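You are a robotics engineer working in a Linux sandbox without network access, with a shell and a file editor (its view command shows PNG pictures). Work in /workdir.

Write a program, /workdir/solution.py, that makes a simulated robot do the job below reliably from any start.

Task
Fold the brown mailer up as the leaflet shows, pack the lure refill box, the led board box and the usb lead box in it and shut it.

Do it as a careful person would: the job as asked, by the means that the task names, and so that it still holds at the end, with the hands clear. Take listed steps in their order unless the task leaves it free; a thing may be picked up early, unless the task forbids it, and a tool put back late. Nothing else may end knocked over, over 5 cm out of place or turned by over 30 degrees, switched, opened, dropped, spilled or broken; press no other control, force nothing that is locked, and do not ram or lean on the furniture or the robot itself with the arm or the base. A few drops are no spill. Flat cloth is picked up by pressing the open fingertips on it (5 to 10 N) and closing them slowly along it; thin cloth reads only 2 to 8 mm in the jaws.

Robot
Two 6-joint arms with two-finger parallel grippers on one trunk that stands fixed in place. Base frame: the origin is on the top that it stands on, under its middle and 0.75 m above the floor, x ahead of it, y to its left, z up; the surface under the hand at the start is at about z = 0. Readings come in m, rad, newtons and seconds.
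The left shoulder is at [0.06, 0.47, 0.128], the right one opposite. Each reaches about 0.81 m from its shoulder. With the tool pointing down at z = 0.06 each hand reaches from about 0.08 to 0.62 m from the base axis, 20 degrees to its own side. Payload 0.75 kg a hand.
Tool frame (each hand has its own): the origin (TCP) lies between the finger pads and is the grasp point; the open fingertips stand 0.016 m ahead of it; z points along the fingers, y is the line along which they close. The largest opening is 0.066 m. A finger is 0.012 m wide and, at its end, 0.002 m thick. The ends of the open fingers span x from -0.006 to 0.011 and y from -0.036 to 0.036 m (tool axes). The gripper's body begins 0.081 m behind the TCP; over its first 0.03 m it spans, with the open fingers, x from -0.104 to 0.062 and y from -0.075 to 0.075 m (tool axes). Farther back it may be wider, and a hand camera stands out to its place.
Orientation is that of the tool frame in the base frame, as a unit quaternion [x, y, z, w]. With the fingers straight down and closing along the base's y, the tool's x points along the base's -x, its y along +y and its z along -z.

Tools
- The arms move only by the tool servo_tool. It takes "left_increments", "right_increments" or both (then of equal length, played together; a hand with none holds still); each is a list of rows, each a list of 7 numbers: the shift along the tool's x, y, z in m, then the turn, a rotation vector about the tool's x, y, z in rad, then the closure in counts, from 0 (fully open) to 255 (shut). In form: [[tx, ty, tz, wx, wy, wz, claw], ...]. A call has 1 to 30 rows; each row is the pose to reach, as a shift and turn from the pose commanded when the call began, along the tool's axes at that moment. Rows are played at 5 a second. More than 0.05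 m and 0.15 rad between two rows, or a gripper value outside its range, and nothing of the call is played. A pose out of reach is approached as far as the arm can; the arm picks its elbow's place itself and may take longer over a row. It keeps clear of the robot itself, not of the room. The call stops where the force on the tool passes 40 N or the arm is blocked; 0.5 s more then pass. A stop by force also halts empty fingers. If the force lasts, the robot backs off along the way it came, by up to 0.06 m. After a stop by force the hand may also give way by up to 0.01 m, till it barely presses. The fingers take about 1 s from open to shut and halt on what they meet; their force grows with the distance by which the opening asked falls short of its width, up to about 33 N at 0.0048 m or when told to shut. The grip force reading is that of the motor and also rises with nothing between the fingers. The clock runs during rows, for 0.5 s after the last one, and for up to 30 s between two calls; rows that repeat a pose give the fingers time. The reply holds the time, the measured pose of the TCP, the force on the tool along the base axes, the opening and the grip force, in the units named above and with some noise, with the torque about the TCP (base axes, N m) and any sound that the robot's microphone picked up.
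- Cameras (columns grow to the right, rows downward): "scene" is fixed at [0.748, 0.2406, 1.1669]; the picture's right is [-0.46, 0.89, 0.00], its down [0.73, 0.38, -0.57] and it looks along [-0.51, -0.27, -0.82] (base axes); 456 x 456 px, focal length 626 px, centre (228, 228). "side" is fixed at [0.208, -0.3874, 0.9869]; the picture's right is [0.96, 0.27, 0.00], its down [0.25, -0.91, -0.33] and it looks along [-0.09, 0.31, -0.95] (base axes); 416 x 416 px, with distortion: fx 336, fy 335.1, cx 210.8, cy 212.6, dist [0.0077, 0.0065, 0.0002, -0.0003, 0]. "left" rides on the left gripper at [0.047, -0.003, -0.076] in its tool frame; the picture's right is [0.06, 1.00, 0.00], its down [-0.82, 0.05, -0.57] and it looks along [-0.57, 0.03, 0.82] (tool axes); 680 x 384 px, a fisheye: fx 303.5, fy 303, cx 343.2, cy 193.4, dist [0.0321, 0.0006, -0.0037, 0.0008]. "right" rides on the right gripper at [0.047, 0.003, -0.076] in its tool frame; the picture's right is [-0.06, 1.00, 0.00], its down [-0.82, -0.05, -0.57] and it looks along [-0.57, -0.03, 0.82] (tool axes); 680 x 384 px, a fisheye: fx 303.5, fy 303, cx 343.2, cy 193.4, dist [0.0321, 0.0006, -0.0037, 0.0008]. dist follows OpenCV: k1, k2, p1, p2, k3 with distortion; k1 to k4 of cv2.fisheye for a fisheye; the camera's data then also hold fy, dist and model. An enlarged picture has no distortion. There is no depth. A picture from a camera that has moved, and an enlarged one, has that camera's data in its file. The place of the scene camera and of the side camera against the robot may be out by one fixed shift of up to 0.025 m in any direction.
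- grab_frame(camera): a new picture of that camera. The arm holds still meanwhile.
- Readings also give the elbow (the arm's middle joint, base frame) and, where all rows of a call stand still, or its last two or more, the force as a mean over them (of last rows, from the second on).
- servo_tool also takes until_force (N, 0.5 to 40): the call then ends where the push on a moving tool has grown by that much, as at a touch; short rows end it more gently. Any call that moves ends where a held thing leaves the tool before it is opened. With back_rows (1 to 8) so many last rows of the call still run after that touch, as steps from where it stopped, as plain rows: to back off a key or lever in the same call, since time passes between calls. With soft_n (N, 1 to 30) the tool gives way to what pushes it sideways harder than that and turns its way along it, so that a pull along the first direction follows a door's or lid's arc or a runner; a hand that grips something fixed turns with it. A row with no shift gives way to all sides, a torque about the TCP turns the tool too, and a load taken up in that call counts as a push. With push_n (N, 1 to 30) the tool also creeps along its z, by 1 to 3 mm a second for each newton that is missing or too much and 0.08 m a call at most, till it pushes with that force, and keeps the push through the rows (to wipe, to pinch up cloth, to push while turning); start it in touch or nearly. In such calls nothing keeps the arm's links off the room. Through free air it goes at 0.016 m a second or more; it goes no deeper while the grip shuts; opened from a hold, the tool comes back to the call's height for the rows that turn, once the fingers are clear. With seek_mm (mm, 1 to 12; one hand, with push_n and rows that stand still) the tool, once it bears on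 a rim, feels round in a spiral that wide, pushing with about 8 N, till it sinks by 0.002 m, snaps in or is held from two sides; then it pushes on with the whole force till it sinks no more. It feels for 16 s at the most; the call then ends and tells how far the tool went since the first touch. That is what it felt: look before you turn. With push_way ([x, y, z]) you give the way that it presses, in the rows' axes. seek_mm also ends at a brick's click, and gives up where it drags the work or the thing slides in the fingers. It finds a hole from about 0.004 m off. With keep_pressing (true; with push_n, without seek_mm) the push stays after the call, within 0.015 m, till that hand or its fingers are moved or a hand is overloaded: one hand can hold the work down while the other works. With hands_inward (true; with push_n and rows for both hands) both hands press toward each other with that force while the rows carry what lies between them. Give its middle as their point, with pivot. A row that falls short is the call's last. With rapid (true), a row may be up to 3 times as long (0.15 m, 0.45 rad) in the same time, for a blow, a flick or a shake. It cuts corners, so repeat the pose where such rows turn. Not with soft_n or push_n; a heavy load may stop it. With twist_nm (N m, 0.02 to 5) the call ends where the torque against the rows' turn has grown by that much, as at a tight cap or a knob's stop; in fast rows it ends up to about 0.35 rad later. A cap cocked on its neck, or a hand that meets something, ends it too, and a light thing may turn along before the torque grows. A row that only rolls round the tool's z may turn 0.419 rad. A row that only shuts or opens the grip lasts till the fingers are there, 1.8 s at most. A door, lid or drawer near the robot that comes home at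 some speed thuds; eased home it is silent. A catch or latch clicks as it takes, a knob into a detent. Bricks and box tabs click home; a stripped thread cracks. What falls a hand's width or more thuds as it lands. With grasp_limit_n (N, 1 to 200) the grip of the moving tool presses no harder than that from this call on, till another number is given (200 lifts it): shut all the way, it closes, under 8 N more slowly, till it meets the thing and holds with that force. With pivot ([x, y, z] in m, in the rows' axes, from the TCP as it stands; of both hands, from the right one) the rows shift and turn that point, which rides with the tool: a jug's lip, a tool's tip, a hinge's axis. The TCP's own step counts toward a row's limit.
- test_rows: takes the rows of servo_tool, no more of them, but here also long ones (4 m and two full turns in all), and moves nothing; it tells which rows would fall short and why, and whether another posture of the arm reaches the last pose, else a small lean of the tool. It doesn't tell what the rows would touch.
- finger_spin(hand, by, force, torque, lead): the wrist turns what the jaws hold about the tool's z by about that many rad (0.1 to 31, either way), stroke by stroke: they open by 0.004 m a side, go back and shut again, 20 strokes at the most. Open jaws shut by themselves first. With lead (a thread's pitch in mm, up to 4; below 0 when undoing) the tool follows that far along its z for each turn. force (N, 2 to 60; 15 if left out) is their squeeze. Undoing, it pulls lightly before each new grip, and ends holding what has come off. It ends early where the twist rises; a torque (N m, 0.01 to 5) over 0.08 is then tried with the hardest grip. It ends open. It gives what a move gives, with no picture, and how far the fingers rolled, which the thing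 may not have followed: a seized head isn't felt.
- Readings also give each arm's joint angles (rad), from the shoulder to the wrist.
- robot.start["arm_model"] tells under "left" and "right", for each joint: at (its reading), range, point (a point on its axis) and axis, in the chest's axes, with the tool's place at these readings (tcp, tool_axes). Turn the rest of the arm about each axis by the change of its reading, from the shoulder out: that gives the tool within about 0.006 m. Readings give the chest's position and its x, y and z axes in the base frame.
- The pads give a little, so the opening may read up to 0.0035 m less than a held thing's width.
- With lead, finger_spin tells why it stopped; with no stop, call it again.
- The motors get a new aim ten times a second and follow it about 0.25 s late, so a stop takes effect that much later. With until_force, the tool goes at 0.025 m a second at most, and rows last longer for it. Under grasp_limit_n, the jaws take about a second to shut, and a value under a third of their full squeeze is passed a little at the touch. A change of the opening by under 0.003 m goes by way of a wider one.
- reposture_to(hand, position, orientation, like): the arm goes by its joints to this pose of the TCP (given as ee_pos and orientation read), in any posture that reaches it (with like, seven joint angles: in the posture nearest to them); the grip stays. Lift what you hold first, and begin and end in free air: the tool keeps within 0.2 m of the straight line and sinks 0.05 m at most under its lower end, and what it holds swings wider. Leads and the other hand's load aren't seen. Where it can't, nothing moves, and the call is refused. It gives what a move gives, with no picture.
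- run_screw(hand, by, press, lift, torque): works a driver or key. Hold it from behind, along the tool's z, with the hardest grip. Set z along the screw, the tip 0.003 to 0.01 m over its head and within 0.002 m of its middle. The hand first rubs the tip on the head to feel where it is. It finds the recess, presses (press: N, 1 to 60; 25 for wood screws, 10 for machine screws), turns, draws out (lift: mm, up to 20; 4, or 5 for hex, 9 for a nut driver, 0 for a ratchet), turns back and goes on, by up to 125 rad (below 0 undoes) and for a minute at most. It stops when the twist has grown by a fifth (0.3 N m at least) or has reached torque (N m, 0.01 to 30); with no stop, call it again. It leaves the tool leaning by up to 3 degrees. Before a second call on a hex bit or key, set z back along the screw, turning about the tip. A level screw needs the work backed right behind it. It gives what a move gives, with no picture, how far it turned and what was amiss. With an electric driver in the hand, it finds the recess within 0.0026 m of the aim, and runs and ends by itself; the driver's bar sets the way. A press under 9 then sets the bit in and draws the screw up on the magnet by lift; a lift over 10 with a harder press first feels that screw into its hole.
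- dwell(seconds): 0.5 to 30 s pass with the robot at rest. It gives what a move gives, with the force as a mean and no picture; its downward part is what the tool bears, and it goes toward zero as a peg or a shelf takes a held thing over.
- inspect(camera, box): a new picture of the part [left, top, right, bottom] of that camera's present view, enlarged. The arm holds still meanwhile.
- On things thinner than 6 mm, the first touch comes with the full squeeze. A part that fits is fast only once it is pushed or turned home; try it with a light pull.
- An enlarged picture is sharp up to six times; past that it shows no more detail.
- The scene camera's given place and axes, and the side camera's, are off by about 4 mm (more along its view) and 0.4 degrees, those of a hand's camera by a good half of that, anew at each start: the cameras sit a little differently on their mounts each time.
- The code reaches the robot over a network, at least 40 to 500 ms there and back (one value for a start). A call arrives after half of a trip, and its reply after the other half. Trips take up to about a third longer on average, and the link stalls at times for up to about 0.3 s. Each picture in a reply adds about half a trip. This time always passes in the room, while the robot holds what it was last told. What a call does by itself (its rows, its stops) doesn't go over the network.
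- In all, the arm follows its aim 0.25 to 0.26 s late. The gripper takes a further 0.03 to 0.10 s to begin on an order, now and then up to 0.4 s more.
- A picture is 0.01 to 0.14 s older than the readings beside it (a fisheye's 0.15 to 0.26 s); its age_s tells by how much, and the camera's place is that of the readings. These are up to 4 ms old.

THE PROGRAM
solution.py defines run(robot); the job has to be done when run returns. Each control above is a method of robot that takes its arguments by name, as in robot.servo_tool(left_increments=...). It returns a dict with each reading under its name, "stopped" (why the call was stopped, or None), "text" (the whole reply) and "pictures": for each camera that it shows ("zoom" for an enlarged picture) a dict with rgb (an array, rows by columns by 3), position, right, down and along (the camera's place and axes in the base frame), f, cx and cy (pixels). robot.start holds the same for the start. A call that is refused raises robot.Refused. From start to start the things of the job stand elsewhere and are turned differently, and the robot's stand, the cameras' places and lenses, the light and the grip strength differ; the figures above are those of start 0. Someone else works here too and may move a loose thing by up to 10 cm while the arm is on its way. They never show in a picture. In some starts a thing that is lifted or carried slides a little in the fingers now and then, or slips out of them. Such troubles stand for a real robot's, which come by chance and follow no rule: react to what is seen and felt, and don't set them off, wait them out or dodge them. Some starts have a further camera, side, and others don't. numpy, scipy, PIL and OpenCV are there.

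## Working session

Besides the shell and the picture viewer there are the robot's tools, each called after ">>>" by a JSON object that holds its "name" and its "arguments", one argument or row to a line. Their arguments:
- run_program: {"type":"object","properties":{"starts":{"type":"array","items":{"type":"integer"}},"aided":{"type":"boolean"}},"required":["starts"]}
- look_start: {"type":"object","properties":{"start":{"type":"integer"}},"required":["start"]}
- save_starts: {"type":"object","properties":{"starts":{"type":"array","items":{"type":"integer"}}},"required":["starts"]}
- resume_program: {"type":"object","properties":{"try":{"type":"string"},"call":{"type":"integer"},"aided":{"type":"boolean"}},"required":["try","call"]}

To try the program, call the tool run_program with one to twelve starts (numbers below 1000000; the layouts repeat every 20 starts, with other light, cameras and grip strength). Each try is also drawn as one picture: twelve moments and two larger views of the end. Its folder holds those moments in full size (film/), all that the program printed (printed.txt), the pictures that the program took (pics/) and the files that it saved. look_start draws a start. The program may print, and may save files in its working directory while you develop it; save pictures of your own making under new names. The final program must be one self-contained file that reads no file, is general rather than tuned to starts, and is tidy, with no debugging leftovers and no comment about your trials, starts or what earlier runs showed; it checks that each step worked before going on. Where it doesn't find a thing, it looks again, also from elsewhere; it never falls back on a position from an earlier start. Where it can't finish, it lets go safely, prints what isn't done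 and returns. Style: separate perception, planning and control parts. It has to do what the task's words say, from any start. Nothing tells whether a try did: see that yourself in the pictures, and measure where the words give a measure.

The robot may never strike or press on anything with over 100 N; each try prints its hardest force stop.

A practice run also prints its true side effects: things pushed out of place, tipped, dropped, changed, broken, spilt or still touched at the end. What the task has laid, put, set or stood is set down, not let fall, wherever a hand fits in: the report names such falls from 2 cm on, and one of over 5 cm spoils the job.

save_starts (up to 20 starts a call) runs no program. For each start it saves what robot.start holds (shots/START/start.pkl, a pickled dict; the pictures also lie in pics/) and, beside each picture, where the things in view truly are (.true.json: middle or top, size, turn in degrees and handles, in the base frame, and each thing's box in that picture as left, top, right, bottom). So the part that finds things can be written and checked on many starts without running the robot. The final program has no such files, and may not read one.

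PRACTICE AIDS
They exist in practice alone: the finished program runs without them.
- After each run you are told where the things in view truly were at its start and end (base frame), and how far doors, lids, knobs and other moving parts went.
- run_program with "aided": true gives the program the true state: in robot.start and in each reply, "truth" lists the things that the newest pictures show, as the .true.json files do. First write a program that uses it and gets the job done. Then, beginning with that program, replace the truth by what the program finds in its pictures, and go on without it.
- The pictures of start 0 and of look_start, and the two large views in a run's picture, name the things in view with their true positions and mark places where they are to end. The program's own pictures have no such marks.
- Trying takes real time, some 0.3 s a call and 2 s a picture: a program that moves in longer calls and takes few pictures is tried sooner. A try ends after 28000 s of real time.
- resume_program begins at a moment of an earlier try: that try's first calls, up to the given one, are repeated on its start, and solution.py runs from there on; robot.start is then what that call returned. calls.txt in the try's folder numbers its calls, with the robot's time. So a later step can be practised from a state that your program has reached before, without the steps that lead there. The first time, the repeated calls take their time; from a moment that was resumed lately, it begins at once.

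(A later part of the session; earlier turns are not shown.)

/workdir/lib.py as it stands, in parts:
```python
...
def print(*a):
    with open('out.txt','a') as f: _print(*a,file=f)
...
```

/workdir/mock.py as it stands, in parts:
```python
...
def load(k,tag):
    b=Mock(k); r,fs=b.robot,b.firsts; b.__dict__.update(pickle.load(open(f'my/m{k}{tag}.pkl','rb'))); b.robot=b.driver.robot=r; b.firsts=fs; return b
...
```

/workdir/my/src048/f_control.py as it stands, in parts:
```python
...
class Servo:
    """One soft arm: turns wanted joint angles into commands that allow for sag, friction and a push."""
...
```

```bash
cd /workdir; cat src/e_planning.py; sed -n 110,175p src/c_robot.py
```

```text
# ======================================================================================
# Planning
# ======================================================================================

NO_FORCE = np.zeros(3)
Key = namedtuple("Key", "tool opening force squeeze", defaults=(NO_FORCE, 0.0))


def dense(keys, stride, swivel):
    """The keys with more put between them, so that no step shifts or turns the tool by more than given."""
    out = [keys[0]]
    for a, b in zip(keys, keys[1:]):
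        step = difference(a.tool, b.tool)
        count = int(np.ceil(max(np.linalg.norm(step[:3]) / stride, np.linalg.norm(step[3:]) / swivel,
                                np.linalg.norm(b.force - a.force) / 5, abs(b.opening - a.opening) / (5 if b.force.any() else 9), 1e-3)))
        for share in np.arange(1, count + 1) / count:
            out.append(Key(nudged(a.tool, share * step), *(u + share * (v - u) for u, v in zip(a[1:], b[1:]))))
    return out


def joint_path(waypoints, stride, swivel):
    """Joint angles along straight lines in joint space, spaced by the tool's shift and turn."""
    out = [waypoints[0]]
    for a, b in zip(waypoints, waypoints[1:]):
        shares = np.linspace(0, 1, 41)
        T = links(a + shares[:, None] * (b - a))[0]
        shift = np.linalg.norm(np.diff(T[:, :3, 3], axis=0), axis=1)
        angle = np.arccos(np.clip((np.sum(T[1:, :3, :3] * T[:-1, :3, :3], (1, 2)) - 1) / 2, -1, 1))
        length = np.cumsum([0, *np.maximum(np.maximum(shift / stride, angle / swivel), np.abs(b - a).max() / 40 / 0.15)])
        count = max(1, int(np.ceil(length[-1])))
        out += [a + share * (b - a) for share in np.interp(np.arange(1, count + 1) / count * length[-1], length, shares)]
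    return np.array(out)


def openings_along(path, first, last):
    """On a way through the air the jaws shut at once, but open only from halfway on."""
    return np.where(np.arange(len(path)) < len(path) // 2, min(first, last), last).astype(float)


def make_card_points(spacing=7.0):
    """Points that cover the blank, and the panel of each."""
    grid = np.stack(np.meshgrid(np.arange(-224, 225, spacing), np.arange(-119, 286, spacing)), -1).reshape(-1, 2)
    points, panels = [EDGES.point], [EDGES.panel]
    for index, panel in enumerate(PANELS.values()):
        inside = np.vstack([grid[panel.beyond(grid) < -2], panel.outline])
        points.append(np.column_stack([inside, np.full(len(inside), CARD / 2)]))
        panels.append(np.full(len(inside), index))
    return np.vstack(points), np.concatenate(panels)


CARD_POINTS, CARD_PANELS = make_card_points()


def card_points(frames):
    T = np.array([frames[name] for name in NAMES])[CARD_PANELS]
    return np.einsum("nij,nj->ni", T[:, :3, :3], CARD_POINTS) + T[:, :3, 3]


def box_gap(points, half):
    excess = np.abs(points) - half
    return np.linalg.norm(np.maximum(excess, 0), axis=-1) + np.minimum(excess.max(-1), 0)


def post_gap(points, centre, radius, height):
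    return np.maximum(np.linalg.norm(points[..., :2] - centre[:2], axis=-1) - radius, points[..., 2] - height)


class Room:
    """The things that stay where they are. Gaps are measured from any stack of points."""

    CELL, CORNER, CELLS = 6.0, vec(-300, -620, 3), (190, 207, 60)

    def __init__(self, blank, board, leaflet, hands):
        """The table is only trusted under the hands' first places and a little beyond what stands on it."""
        self.board, self.leaflet = board, leaflet
        corners = vec((-1, -1, 0), (-1, 1, 0), (1, 1, 0), (1, -1, 0)) / 2
        feet = [apply(blank, EDGES.point), apply(board, corners * BOARD_SIZE), apply(leaflet, corners * LEAFLET_SIZE),
                0.93 * np.array(hands), *(shoulder + corners * 2 * BASE_RADIUS for shoulder in SHOULDERS.values())]
        self.table = Polygon(np.vstack(feet)[:, :2])
        self.table.offsets += 40

    @staticmethod
    def pole_gap(points):
        way = unit(POLE_HIGH - POLE_LOW)
        offset = points - POLE_LOW
        shaft = np.linalg.norm(offset - np.maximum(offset @ way, 0)[..., None] * way, axis=-1) - POLE_RADIUS
        return np.minimum(shaft, post_gap(points, POLE_LOW, FOOT_RADIUS, POLE_LOW[2]))

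    @staticmethod
    def base_gap(points):
        points = np.concatenate([points[..., :1], np.abs(points[..., 1:2]), points[..., 2:]], -1)
        shoulder = SHOULDERS["left"]
        return np.minimum.reduce([post_gap(points, shoulder, BASE_RADIUS, 170), post_gap(points, shoulder, PLATE_RADIUS, 25),
                                  box_gap(points - (shoulder * vec(1, 1, 0) - 135 * X), vec(75, 55, 75))])

    def things_gap(self, points):
        local = apply(inverse(self.board), points)
        board = np.minimum(box_gap(local, BOARD_SIZE * vec(0.5, 0.5, 1)), box_gap(local, vec(52, 128, 30)))
        local = apply(inverse(self.leaflet), points)
        slope = (local + LEAFLET_SIZE[1] / 2 * Y) @ unit(vec(0, -LEAFLET_SIZE[2], LEAFLET_RUN))
        return np.minimum(board, np.maximum(box_gap(local, LEAFLET_SIZE * vec(0.5, 0.5, 1)), slope) - 10)

    def gap(self, points):
        """The robot keeps some distance from itself, which counts as part of it."""
        return np.minimum(np.minimum(self.pole_gap(points), self.base_gap(points)) - 15, self.things_gap(points))

    def fields(self):
        """The gap on a grid, for a hand and for card. Card that lies flat passes under the robot's feet."""
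        points = np.moveaxis(np.indices(self.CELLS, np.float32), 0, -1) * self.CELL + self.CORNER
        pole, base, things = (np.array([gap(layer) for layer in points], np.float32)
                              for gap in (self.pole_gap, self.base_gap, self.things_gap))
        for_hand = np.minimum(np.minimum(pole, base) - 15, things)
        pole[:, :, 0], base[:, :, 0] = np.inf, base[:, :, 0] + 45
        return {"hand": for_hand, "card": np.minimum(np.minimum(pole, base), things)}

    def coarse_gap(self, points, of="hand"):
        cells = np.moveaxis((points - self.CORNER) / self.CELL + 0.5, -1, 0).astype(int)
        return self.fields[of].ravel()[np.ravel_multi_index(cells, self.CELLS, mode="clip")]

    def card_gap(self, places, points):
        """For a stack of places: how far these points of the mailer are from the fixed things."""
        points = points[np.unique(np.round(points / 22), axis=0, return_index=True)[1]]
        return np.concatenate([self.coarse_gap(points @ np.swapaxes(part[:, :3, :3], 1, 2) + part[:, None, :3, 3], "card").min(1)
                               for part in np.array_split(places, len(places) // 1000 + 1)])

    def support(self, places, spots):
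        """For a stack of places: how far these spots of the mailer's plane lie within the table's rim."""
        xy = spots @ np.swapaxes(places[:, :2, :2], 1, 2) + places[:, None, :2, 3]
        return -self.table.beyond(xy).max(1)

    def arm_gap(self, chain, q, opening, coarse=False):
        """For a stack of postures: how far hand and arm are from the fixed things."""
        skin, balls = hand_skin(chain.tool(q), opening), chain.spheres(q)
        arm = np.minimum(np.minimum(self.pole_gap(balls) - 15, self.things_gap(balls)), balls[..., 2]) - ARM_RADII
        return np.minimum((self.coarse_gap if coarse else self.gap)(skin).min((-1, -2)), arm.min(-1))


class Surroundings:
    """All that one arm has to keep clear of while it travels: room, table, card and the other arm."""

    def __init__(self, chain, room, card, other):
        self.chain, self.room, self.card, self.other = chain, room, card, other

    def gaps(self, path, opening):
        body = Body(self.chain, path, opening)
        gaps = np.minimum.reduce([self.room.arm_gap(self.chain, path, opening), body.skins[..., 2].min(1), body.gaps(self.other) - 50])
        for i, (T, opening, balls) in enumerate(zip(body.tools, body.openings, body.balls)):
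            gaps[i] = min(gaps[i], hand_distances(T, opening, self.card).min(),
                          (cdist(self.card[::5], balls[6:]) - ARM_RADII[6:]).min())
        return gaps

    def passable(self, waypoints, openings, ends, clearance):
        """Whether the way keeps so far clear; near its ends it may be as tight as they are."""
        for stride in (70, 20):
            path = joint_path(waypoints, stride, stride / 200)
            travel = np.cumsum([0, *np.linalg.norm(np.diff(self.chain.tool(path)[:, :3, 3], axis=0), axis=1)])
            needed = np.minimum(ends[0] + clearance / 170 * travel, ends[1] + clearance / 170 * (travel[-1] - travel)) - 3
            if np.any(self.gaps(path, openings_along(path, *openings)) < np.minimum(needed, clearance)):
                return False
        return True

    def route(self, start, goal, openings, clearance):
        """Waypoints in joint space from start to goal, or None."""
        ends = self.gaps(np.array([start, goal]), vec(min(openings), openings[1]))
        rng = np.random.default_rng(0)

        def drawn_off(q, up, back):
            T = self.chain.tool(q)
            return np.clip(self.chain.joints(nudged(T, vec(*(up * Z - back * T[:3, 2]), 0, 0, 0))), JOINT_LOW, JOINT_HIGH)

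        def ways_out(q):
            tucked = q - vec(0, 0.45, -0.3, 0, 0, 0)
            return [[], [drawn_off(q, 60, 0)], [drawn_off(q, 30, 60)], [drawn_off(q, 150, 0)], [drawn_off(q, 90, 90)],
                    [drawn_off(q, 40, 30), np.clip(tucked, JOINT_LOW, JOINT_HIGH)]]

        options = [a + b[::-1] for a in ways_out(start) for b in ways_out(goal)]
        for _ in range(90):
            high = (start + goal) / 2 + rng.normal(0, [0.5, 0.2, 0.3, 0.4, 0.3, 0.5]) - vec(0, 0.6, 0, 0, 0, 0)
            a, b = (ways_out(q)[rng.integers(6)] for q in (start, goal))
            options.append(a + [np.clip(high, JOINT_LOW, JOINT_HIGH)] + b[::-1])
        options = [[start, *vias, goal] for vias in options]
        for waypoints in sorted(options, key=lambda w: np.abs(np.diff(w, axis=0) * vec(2, 2, 2, 1, 1, 0.6)).max(1).sum()):
            if self.passable(waypoints, openings, ends, clearance):
                return waypoints[1:]
        return None


def viewpoints(chain, target, distances, tilts, count, rng):
    """Postures in which the hand's camera looks at the target."""
    azimuth, roll = rng.uniform(-np.pi, np.pi, (2, count))
    tilt = rad(rng.uniform(*tilts, count))
    camera = spin(2, azimuth) @ spin(1, np.pi - tilt) @ spin(2, roll)
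    R = camera @ turn(Y * np.arctan2(-CAMERA_LOOKS[0], CAMERA_LOOKS[2]) * 0.75)
    eye = target - rng.uniform(*distances, (count, 1)) * camera[..., 2]
    q = chain.joints(stack_poses(R, eye - R @ CAMERA_AT))
    return q[joint_room(q) > 0.05]

FINGERS = [Frustum(*[(x0, x1, *sorted((0, s * y)), depth) for x0, x1, y, depth in ends])
           for s in (-1, 1) for ends in (((-4.3, 7.7, 2.3, 0), (-28, 30, 25, 60)), ((-28, 30, 25, 60), (-26, 26, 36, 97)))]
FINGER_SIDES = vec(-1, -1, 1, 1)
PALM = [Frustum((-24, 24, -75, 75, 95), (-28, 28, -60, 60, 140)),
        Frustum((-30, 30, -38, 38, 140), (-30, 30, -38, 38, 215)),
        Frustum((28, 64, -18, 18, 78), (20, 64, -18, 18, 125)),
        Frustum((-108, -55, -25, 25, 102), (-116, -28, -25, 25, 160))]
PIECES = FINGERS + PALM
PIECE_SLIDES = np.concatenate([FINGER_SIDES / 2, np.zeros(len(PALM))])[:, None] * Y
PIECE_NORMALS = np.array([piece.normals for piece in PIECES])
PIECE_OFFSETS = np.array([piece.offsets for piece in PIECES])
PIECE_CORNERS = np.array([piece.corners for piece in PIECES])
PIECE_SKINS = np.array([piece.skin for piece in PIECES])


POLE_LOW, POLE_HIGH, POLE_RADIUS, FOOT_RADIUS = vec(0, 0, 95), vec(-240, 0, 800), 20.0, 47.0
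BASE_RADIUS, PLATE_RADIUS = 72.0, 108.0


def piece_offsets(opening):
    return PIECE_OFFSETS + opening * np.sum(PIECE_NORMALS * PIECE_SLIDES[:, None], -1)


def hand_skin(T, opening):
    """Points on the hand's surface, by piece, for any stack of tool poses."""
    local = PIECE_SKINS + np.asarray(opening)[..., None, None, None] * PIECE_SLIDES[:, None]
    return local @ np.swapaxes(T[..., None, :3, :3], -1, -2) + T[..., None, None, :3, 3]


def hand_lows(T, opening):
    """The height of the lowest corner of each piece of the hand, for a row of tool poses."""
    return ((PIECE_CORNERS + opening * PIECE_SLIDES[:, None]) @ T[:, 2, :3].T).min(1).T + T[:, 2, 3:]


def hand_distances(T, opening, points):
    """For each piece of the hand and each point, about how far they are apart (negative inside)."""
    normals = PIECE_NORMALS @ T[:3, :3].T
    offsets = (piece_offsets(opening) + normals @ T[:3, 3]).astype(np.float32)
    heights = normals.reshape(-1, 3).astype(np.float32) @ points.T.astype(np.float32)
    return (heights.reshape(*offsets.shape, -1) - offsets[..., None]).max(1)


class Body:
    """An arm in a row of postures."""

    def __init__(self, chain, q, openings):
        self.tools, self.balls = chain.tool(q), chain.spheres(q)
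        self.openings = np.broadcast_to(openings, len(q))
        self.skins = hand_skin(self.tools, self.openings).reshape(len(q), -1, 3)

    def gaps(self, other):
        """For each posture, the gap to the other arm in its only one."""
        skin, balls = other.skins[0], other.balls[0]
        gaps = np.minimum.reduce([
            (cdist(self.balls.reshape(-1, 3), balls) - ARM_RADII).min(1).reshape(self.balls.shape[:2]) - ARM_RADII,
            cdist(self.balls.reshape(-1, 3), skin[::3]).min(1).reshape(self.balls.shape[:2]) - ARM_RADII]).min(1)
        coarse = self.skins[:, ::3]
        gaps = np.minimum(gaps, (cdist(coarse.reshape(-1, 3), balls) - ARM_RADII).reshape(len(gaps), -1).min(1))
        near = np.linalg.norm((self.tools - other.tools) @ vec(0, 0, -90, 1), axis=1) < 330
        for i in np.flatnonzero(near):
            gaps[i] = min(gaps[i], hand_distances(self.tools[i], self.openings[i], skin).min(),
                          hand_distances(other.tools[0], other.openings[0], self.skins[i]).min())
        return gaps
```

```bash
cd /workdir; cat > my/q.py <<'EOF'
import sys; sys.path.insert(0,'/workdir')
from exp import *
for k in (0,4,8,11):
    st=pickle.load(open(f'shots/{k}/start.pkl','rb'))
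    for s in SHOULDERS:
        a=Servo(s,st); print(k,s,a.read_q,vec(*a.posture))
print({k:(v if k!='joints' else [(j['range'],np.round(j['axis'],2)) for j in v]) for k,v in st['arm_model']['left'].items()})
for f in sorted(glob.glob('runs/049_start8/st/*.pkl')):
    b,tr=pickle.load(open(f,'rb')); print(f[-8:],*[(a.read_q,vec(*a.posture)) for a in [b.arms['right']]])
EOF
python3 my/q.py
```

```text
0 left [-0.98  0.73  0.52  0.    1.9  -0.98] [0.98 0.73 0.   0.52 0.   1.91 0.98]
0 right [0.68 0.01 1.39 0.   1.75 0.68] [0.68 0.01 0.   1.39 0.   1.75 0.68]
4 left [-0.86  0.    1.26  0.    1.89 -0.86] [0.85 0.01 0.   1.26 0.   1.89 0.85]
4 right [ 0.96  0.56  0.83 -0.    1.77  0.95] [0.96 0.56 0.   0.83 0.   1.77 0.95]
8 left [ 0.   -0.07  1.73 -0.    1.49  0.  ] [-0.   -0.07  0.    1.73  0.    1.49 -0.  ]
8 right [ 0.63 -0.21  1.43  0.    1.93  0.62] [ 0.63 -0.21  0.    1.42  0.    1.93  0.62]
11 left [-0.   -0.07  1.73  0.    1.49 -0.  ] [ 0.   -0.07  0.    1.73 -0.    1.49  0.  ]
11 right [ 0.63 -0.22  1.56 -0.    1.81  0.63] [ 0.63 -0.22  0.    1.56  0.    1.81  0.63]
{'at': [0.00175, -0.06894, 0.0, 1.73049, -0.00209, 1.49034, 0.00175], 'range': [[-3.05433, 3.05433], [-1.81514, 1.22173], [0.0, 0.0], [0.03491, 3.10669], [-3.05433, 3.05433], [-1.8326, 2.19911], [-3.05433, 3.05433]], 'point': [[0.06, 0.47, -0.048], [0.06, 0.47, 0.0], [0.06, 0.47, 0.0], [0.0988, 0.4699, 0.3034], [0.2979, 0.4696, 0.2853], [0.3975, 0.4694, 0.2762], [0.3964, 0.4696, 0.1715]], 'axis': [[0.0, 0.0, -1.0], [0.0018, 1.0, 0.0], [0.0, 0.0, 0.0], [0.0018, 1.0, 0.0], [-0.9959, 0.0018, 0.0908], [0.002, 1.0, 0.002], [0.0105, -0.002, 0.9999]], 'slides': [False, False, False, False, False, False, False], 'tcp': [0.3955, 0.4698, 0.0765], 'tool_axes': [[-1.0, -0.0007, 0.0097], [-0.0006, 1.0, 0.002], [-0.0097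, 0.002, -1.0]]}
/110.pkl (array([ 0.63,  0.6 ,  1.41,  0.76,  1.57, -1.42]), array([ 0.63,  0.6 ,  0.  ,  1.41,  0.76,  1.57, -1.42]))
/123.pkl (array([ 0.76,  0.76,  0.92,  0.45,  1.65, -1.41]), array([ 0.76,  0.77,  0.  ,  0.91,  0.45,  1.65, -1.41]))
t/14.pkl (array([ 1.01,  0.8 ,  1.08,  0.97,  1.47, -0.3 ]), array([ 1.01,  0.81,  0.  ,  1.08,  0.97,  1.47, -0.3 ]))
/148.pkl (array([ 1.21,  0.17,  1.93,  0.13,  1.  , -1.57]), array([ 1.2 ,  0.17,  0.  ,  1.93,  0.13,  1.  , -1.57]))
/163.pkl (array([0.85, 0.73, 0.98, 0.35, 1.13, 0.33]), array([0.85, 0.73, 0.  , 0.98, 0.35, 1.13, 0.33]))
/178.pkl (array([ 1.57,  0.01,  1.88, -0.39,  0.7 ,  1.71]), array([ 1.57,  0.01,  0.  ,  1.88, -0.39,  0.7 ,  1.71]))
st/2.pkl (array([ 0.62, -0.6 ,  1.58, -0.  ,  2.06,  0.  ]), array([ 0.62, -0.6 ,  0.  ,  1.58, -0.  ,  2.06, -0.  ]))
/213.pkl (array([0.9 , 0.59, 1.11, 0.13, 1.4 , 0.74]), array([0.9 , 0.59, 0.  , 1.11, 0.13, 1.4 , 0.74]))
/246.pkl (array([ 1.09, -0.62,  1.59,  0.13,  2.02,  0.07]), array([ 1.09, -0.61,  0.  ,  1.59,  0.13,  2.02,  0.07]))
t/25.pkl (array([ 0.97,  0.83,  1.02,  0.97,  1.53, -0.31]), array([ 0.97,  0.84,  0.  ,  1.02,  0.97,  1.53, -0.31]))
/288.pkl (array([-0.24, -0.61,  1.47, -0.98,  2.28,  0.87]), array([ 2.9 , -1.04,  0.  ,  1.47,  0.89,  2.2 , -0.87]))
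/305.pkl (array([-0.15, -0.59,  1.57, -0.92,  2.25,  0.89]), array([ 2.99, -1.16,  0.  ,  1.57,  0.86,  2.19, -0.98]))
/322.pkl (array([-0.14, -0.6 ,  1.62, -0.87,  2.23,  0.95]), array([ 3.  , -1.19,  0.  ,  1.62,  0.84,  2.2 , -0.98]))
t/34.pkl (array([ 0.87,  0.47,  1.73,  0.99,  1.37, -0.62]), array([ 0.87,  0.47,  0.  ,  1.73,  0.99,  1.38, -0.62]))
/353.pkl (array([ 1.05, -0.59,  1.6 ,  0.13,  2.01,  0.05]), array([ 1.05, -0.59,  0.  ,  1.6 ,  0.13,  2.01,  0.05]))
t/43.pkl (array([ 0.9 ,  0.49,  1.56,  0.88,  1.4 , -0.48]), array([ 0.9 ,  0.49,  0.  ,  1.55,  0.88,  1.4 , -0.48]))
t/52.pkl (array([ 1.18,  0.29,  1.62,  0.31,  1.21, -0.02]), array([ 1.18,  0.29,  0.  ,  1.61,  0.31,  1.21, -0.03]))
t/69.pkl (array([0.21, 0.39, 1.75, 1.04, 1.33, 1.85]), array([0.21, 0.39, 0.  , 1.75, 1.04, 1.33, 1.85]))
t/84.pkl (array([ 0.39,  0.19,  1.94,  1.19,  1.29, -1.24]), array([ 0.39,  0.2 ,  0.  ,  1.94,  1.19,  1.29, -1.24]))
```

```bash
cd /workdir; W=150 ./lg 045 4 | grep -v "glance\|plan" | head -60; grep -n "TEXT\|^\[" runs/049_start22/out.txt | head -8; grep "truly, parts" -r runs/047_start4/* 2>/dev/null | head -2
```

```text
TRIAL front 3 4 4 15 (4, 6, 8, 10, 12)
   grip     wall   0.0 op 65.2 A -16.2  2.3 B  49.0 -0.6 F [ 1. -4. 21.] g 4.2
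   2        wall   1.5 op 64.8 A -17.2  2.4 B  47.6  1.3 F [  4. -10.  11.] g 3.4
   4        wall   3.5 op 64.7 A -19.2  2.3 B  45.5  3.3 F [ 4. -9. 11.] g 3.1
   6        wall   5.0 op 64.7 A -19.2  2.4 B  45.5  5.0 F [ 5. -9.  9.] g 3.2
   8        wall   7.4 op 64.5 A -20.0  2.5 B  44.3  7.7 F [ 5. -8. 10.] g 3.3
   10       wall   8.8 op 64.5 A -21.0  2.4 B  43.1  9.3 F [ 4. -9.  9.] g 2.5
   12       wall  10.9 op 64.4 A -21.3  2.5 B  42.5 11.6 F [ 4. -8. 10.] g 3.1
TRIAL front 3 6 6 15 (7, 9, 11, 13)
   grip     wall   0.0 op 64.6 A -15.4  2.1 B  49.1 -0.6 F [ 2. -7. 24.] g 6.1
   2        wall   1.5 op 64.1 A -17.4  2.2 B  46.7  1.0 F [ 4. -8.  9.] g 4.3
   7        wall   6.0 op 63.2 A -18.0  2.4 B  45.1  5.9 F [ 4. -9.  9.] g 6.3
   9        wall   7.8 op 63.1 A -19.1  2.6 B  43.8  8.3 F [ 5. -9.  9.] g 5.5
   11       wall   9.9 op 63.0 A -19.4  2.5 B  43.1 10.4 F [ 4. -8. 11.] g 6.7
   13       wall  11.4 op 62.9 A -20.4  2.7 B  41.8 12.6 F [ 4. -8.  8.] g 4.8
TRIAL front 3 7.5 12 15 (5, 10, 13)
   grip     wall   0.0 op 63.1 A -15.2  3.1 B  47.9  0.6 F [ 1. -6. 26.] g 5.9
   2        wall   1.4 op 62.0 A -17.1  3.2 B  44.9  2.3 F [ 4. -9. 10.] g 6.7
   5        wall   4.1 op 58.3 A -16.1  3.4 B  42.2  5.3 F [ 5. -9.  8.] g 9.3
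   10       wall   8.2 op 57.6 A -17.2  3.6 B  40.1  9.6 F [ 4. -8.  8.] g 7.0
   13       wall  10.8 op 57.3 A -17.8  4.1 B  38.8 12.9 F [ 4. -8. 10.] g 6.9
TRIAL front 3 7.5 12 23 (5, 10, 13)
   grip     wall   0.0 op 64.5 A -16.0  3.0 B  48.4  0.5 F [ 0. -4. 35.] g 4.6
   2        wall   1.5 op 64.1 A -16.9  2.8 B  47.2  2.1 F [  4. -10.  15.] g 7.4
   5        wall   4.0 op 63.1 A -18.0  3.2 B  45.1  5.1 F [  5. -10.  14.] g 11.2
   10       wall   8.0 op 60.9 A -20.0  3.4 B  40.5  9.9 F [ 3. -9. 15.] g 12.5
   13       wall  10.9 op 60.9 A -20.1  3.1 B  40.0 12.5 F [  3. -10.  14.] g 12.2
TRIAL front 3 7.5 20 23 (5, 10, 13)
   TEXT 81 ['stopped in row 11 (right hand): the force on the tool passed its limit at 44 N (the readings are from after the stop); the commanded pose
[81] set STOPPED r tip [-28.4 -72.4   2.2] err [0. 0. 0.] F [1. 0. 5.] op 65.4
   grip     wall   0.0 op 65.4 A -16.7  4.3 B  48.6  1.8 F [1. 0. 5.] g 0.1
   2        wall   0.3 op 65.0 A -16.5  3.8 B  48.5  2.0 F [ 1. -3. 37.] g 12.4
   5        wall   4.6 op 61.6 A -13.5  4.2 B  48.1  6.6 F [-3. -4. 14.] g 12.2
   10       wall   8.7 op 60.2 A -13.2  4.2 B  46.6 11.0 F [-1. -7. 15.] g 8.9
   13       wall  11.5 op 60.2 A -13.3  4.1 B  46.1 13.9 F [ 0. -7. 14.] g 8.9
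TRIAL front 3 7.5 9 23 (8, 11, 14, 17, 20, 26)
   grip     wall   0.1 op 65.7 A -14.0  4.0 B  51.7  1.7 F [-0. -3. 36.] g 7.0
   2        wall   1.6 op 65.4 A -13.9  3.9 B  51.5  3.2 F [-0. -7. 16.] g 6.4
   8        wall   7.8 op 65.1 A -14.7  3.9 B  50.2 10.0 F [ 0. -7. 15.] g 7.1
   11       wall  10.2 op 65.1 A -14.7  4.1 B  49.8 12.6 F [-0. -9. 14.] g 6.9
   14       wall  13.4 op 64.8 A -14.7  4.1 B  49.0 15.9 F [ 0. -6. 14.] g 8.1
   17       wall  16.3 op 64.7 A -14.8  4.4 B  48.2 19.1 F [ 0. -7. 14.] g 7.6
   20       wall  19.4 op 64.4 A -15.0  4.6 B  46.8 22.5 F [ 1. -9. 14.] g 7.8
   26       wall   4.1 op 52.8 A -16.0  4.6 B  33.0 24.1 F [ 0. -2. 14.] g 0.0
TRIAL ('wing', -1) 3 7.5 9 18 (8, 14, 20, 30)
 slide R:x=40,y=20,azi=0,lea=0,rol=240 [ 173.9 -197.4  116.5] -> [353.9 -97.4 116.5] 10
   grip     wall   0.3 op 65.5 A -17.6  2.5 B  47.8  0.2 F [-11.   1.  35.] g 6.8
   2        wall   2.1 op 65.3 A -21.4  2.7 B  43.9  1.9 F [-10.   6.  17.] g 6.0
   8        wall   9.1 op 64.6 A -22.3  2.6 B  42.1  8.4 F [-8.  7. 16.] g 7.3
   14       wall  15.1 op 64.4 A -23.7  3.1 B  39.6 15.1 F [-9.  6. 14.] g 7.8
   20       wall  22.8 op 63.6 A -24.3  3.2 B  36.5 21.8 F [-9.  4. 15.] g 7.9
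   30       wall  34.3 op 62.7 A -25.3  3.6 B  30.9 31.5 F [-9.  5. 18.] g 7.0
16:[54] grip r tip [-25.8 -77.5   4.6] err [ 5.5 -1.5  1.1] F [-12.  -8.  28.] op 57.5
17:[55] raise r tip [-23.5 -76.6   5. ] err [ 7.8 -0.8  0.2] F [-11.  -7.  16.] op 56.5
18:[57] fold r tip [-22.4 -59.4  22.7] err [ 8.9  5.4 -8.7] F [ 7.  3. 25.] op 44.8
23:[65] grip r tip [ 31.9 -82.5   3.2] err [ 3.7 -6.6  1.3] F [-6. -7. 28.] op 59.6
24:[66] raise r tip [ 33.6 -80.6   3.8] err [ 5.3 -4.7  0.6] F [-9. -8. 14.] op 59.3
25:[68] fold r tip [ 34.4 -63.9  27.1] err [ 6.   0.7 -2.7] F [ 4. -4. 28.] op 58.1
30:[76] grip r tip [ 30.4 -83.    4.1] err [2.2 0.6 1.1] F [-6. -3. 10.] op 52.7
31:[77] fold r tip [ 31.  -69.2  24.8] err [ 2.6  3.2 -1.3] F [ 2. -1. 23.] op 50.6
```

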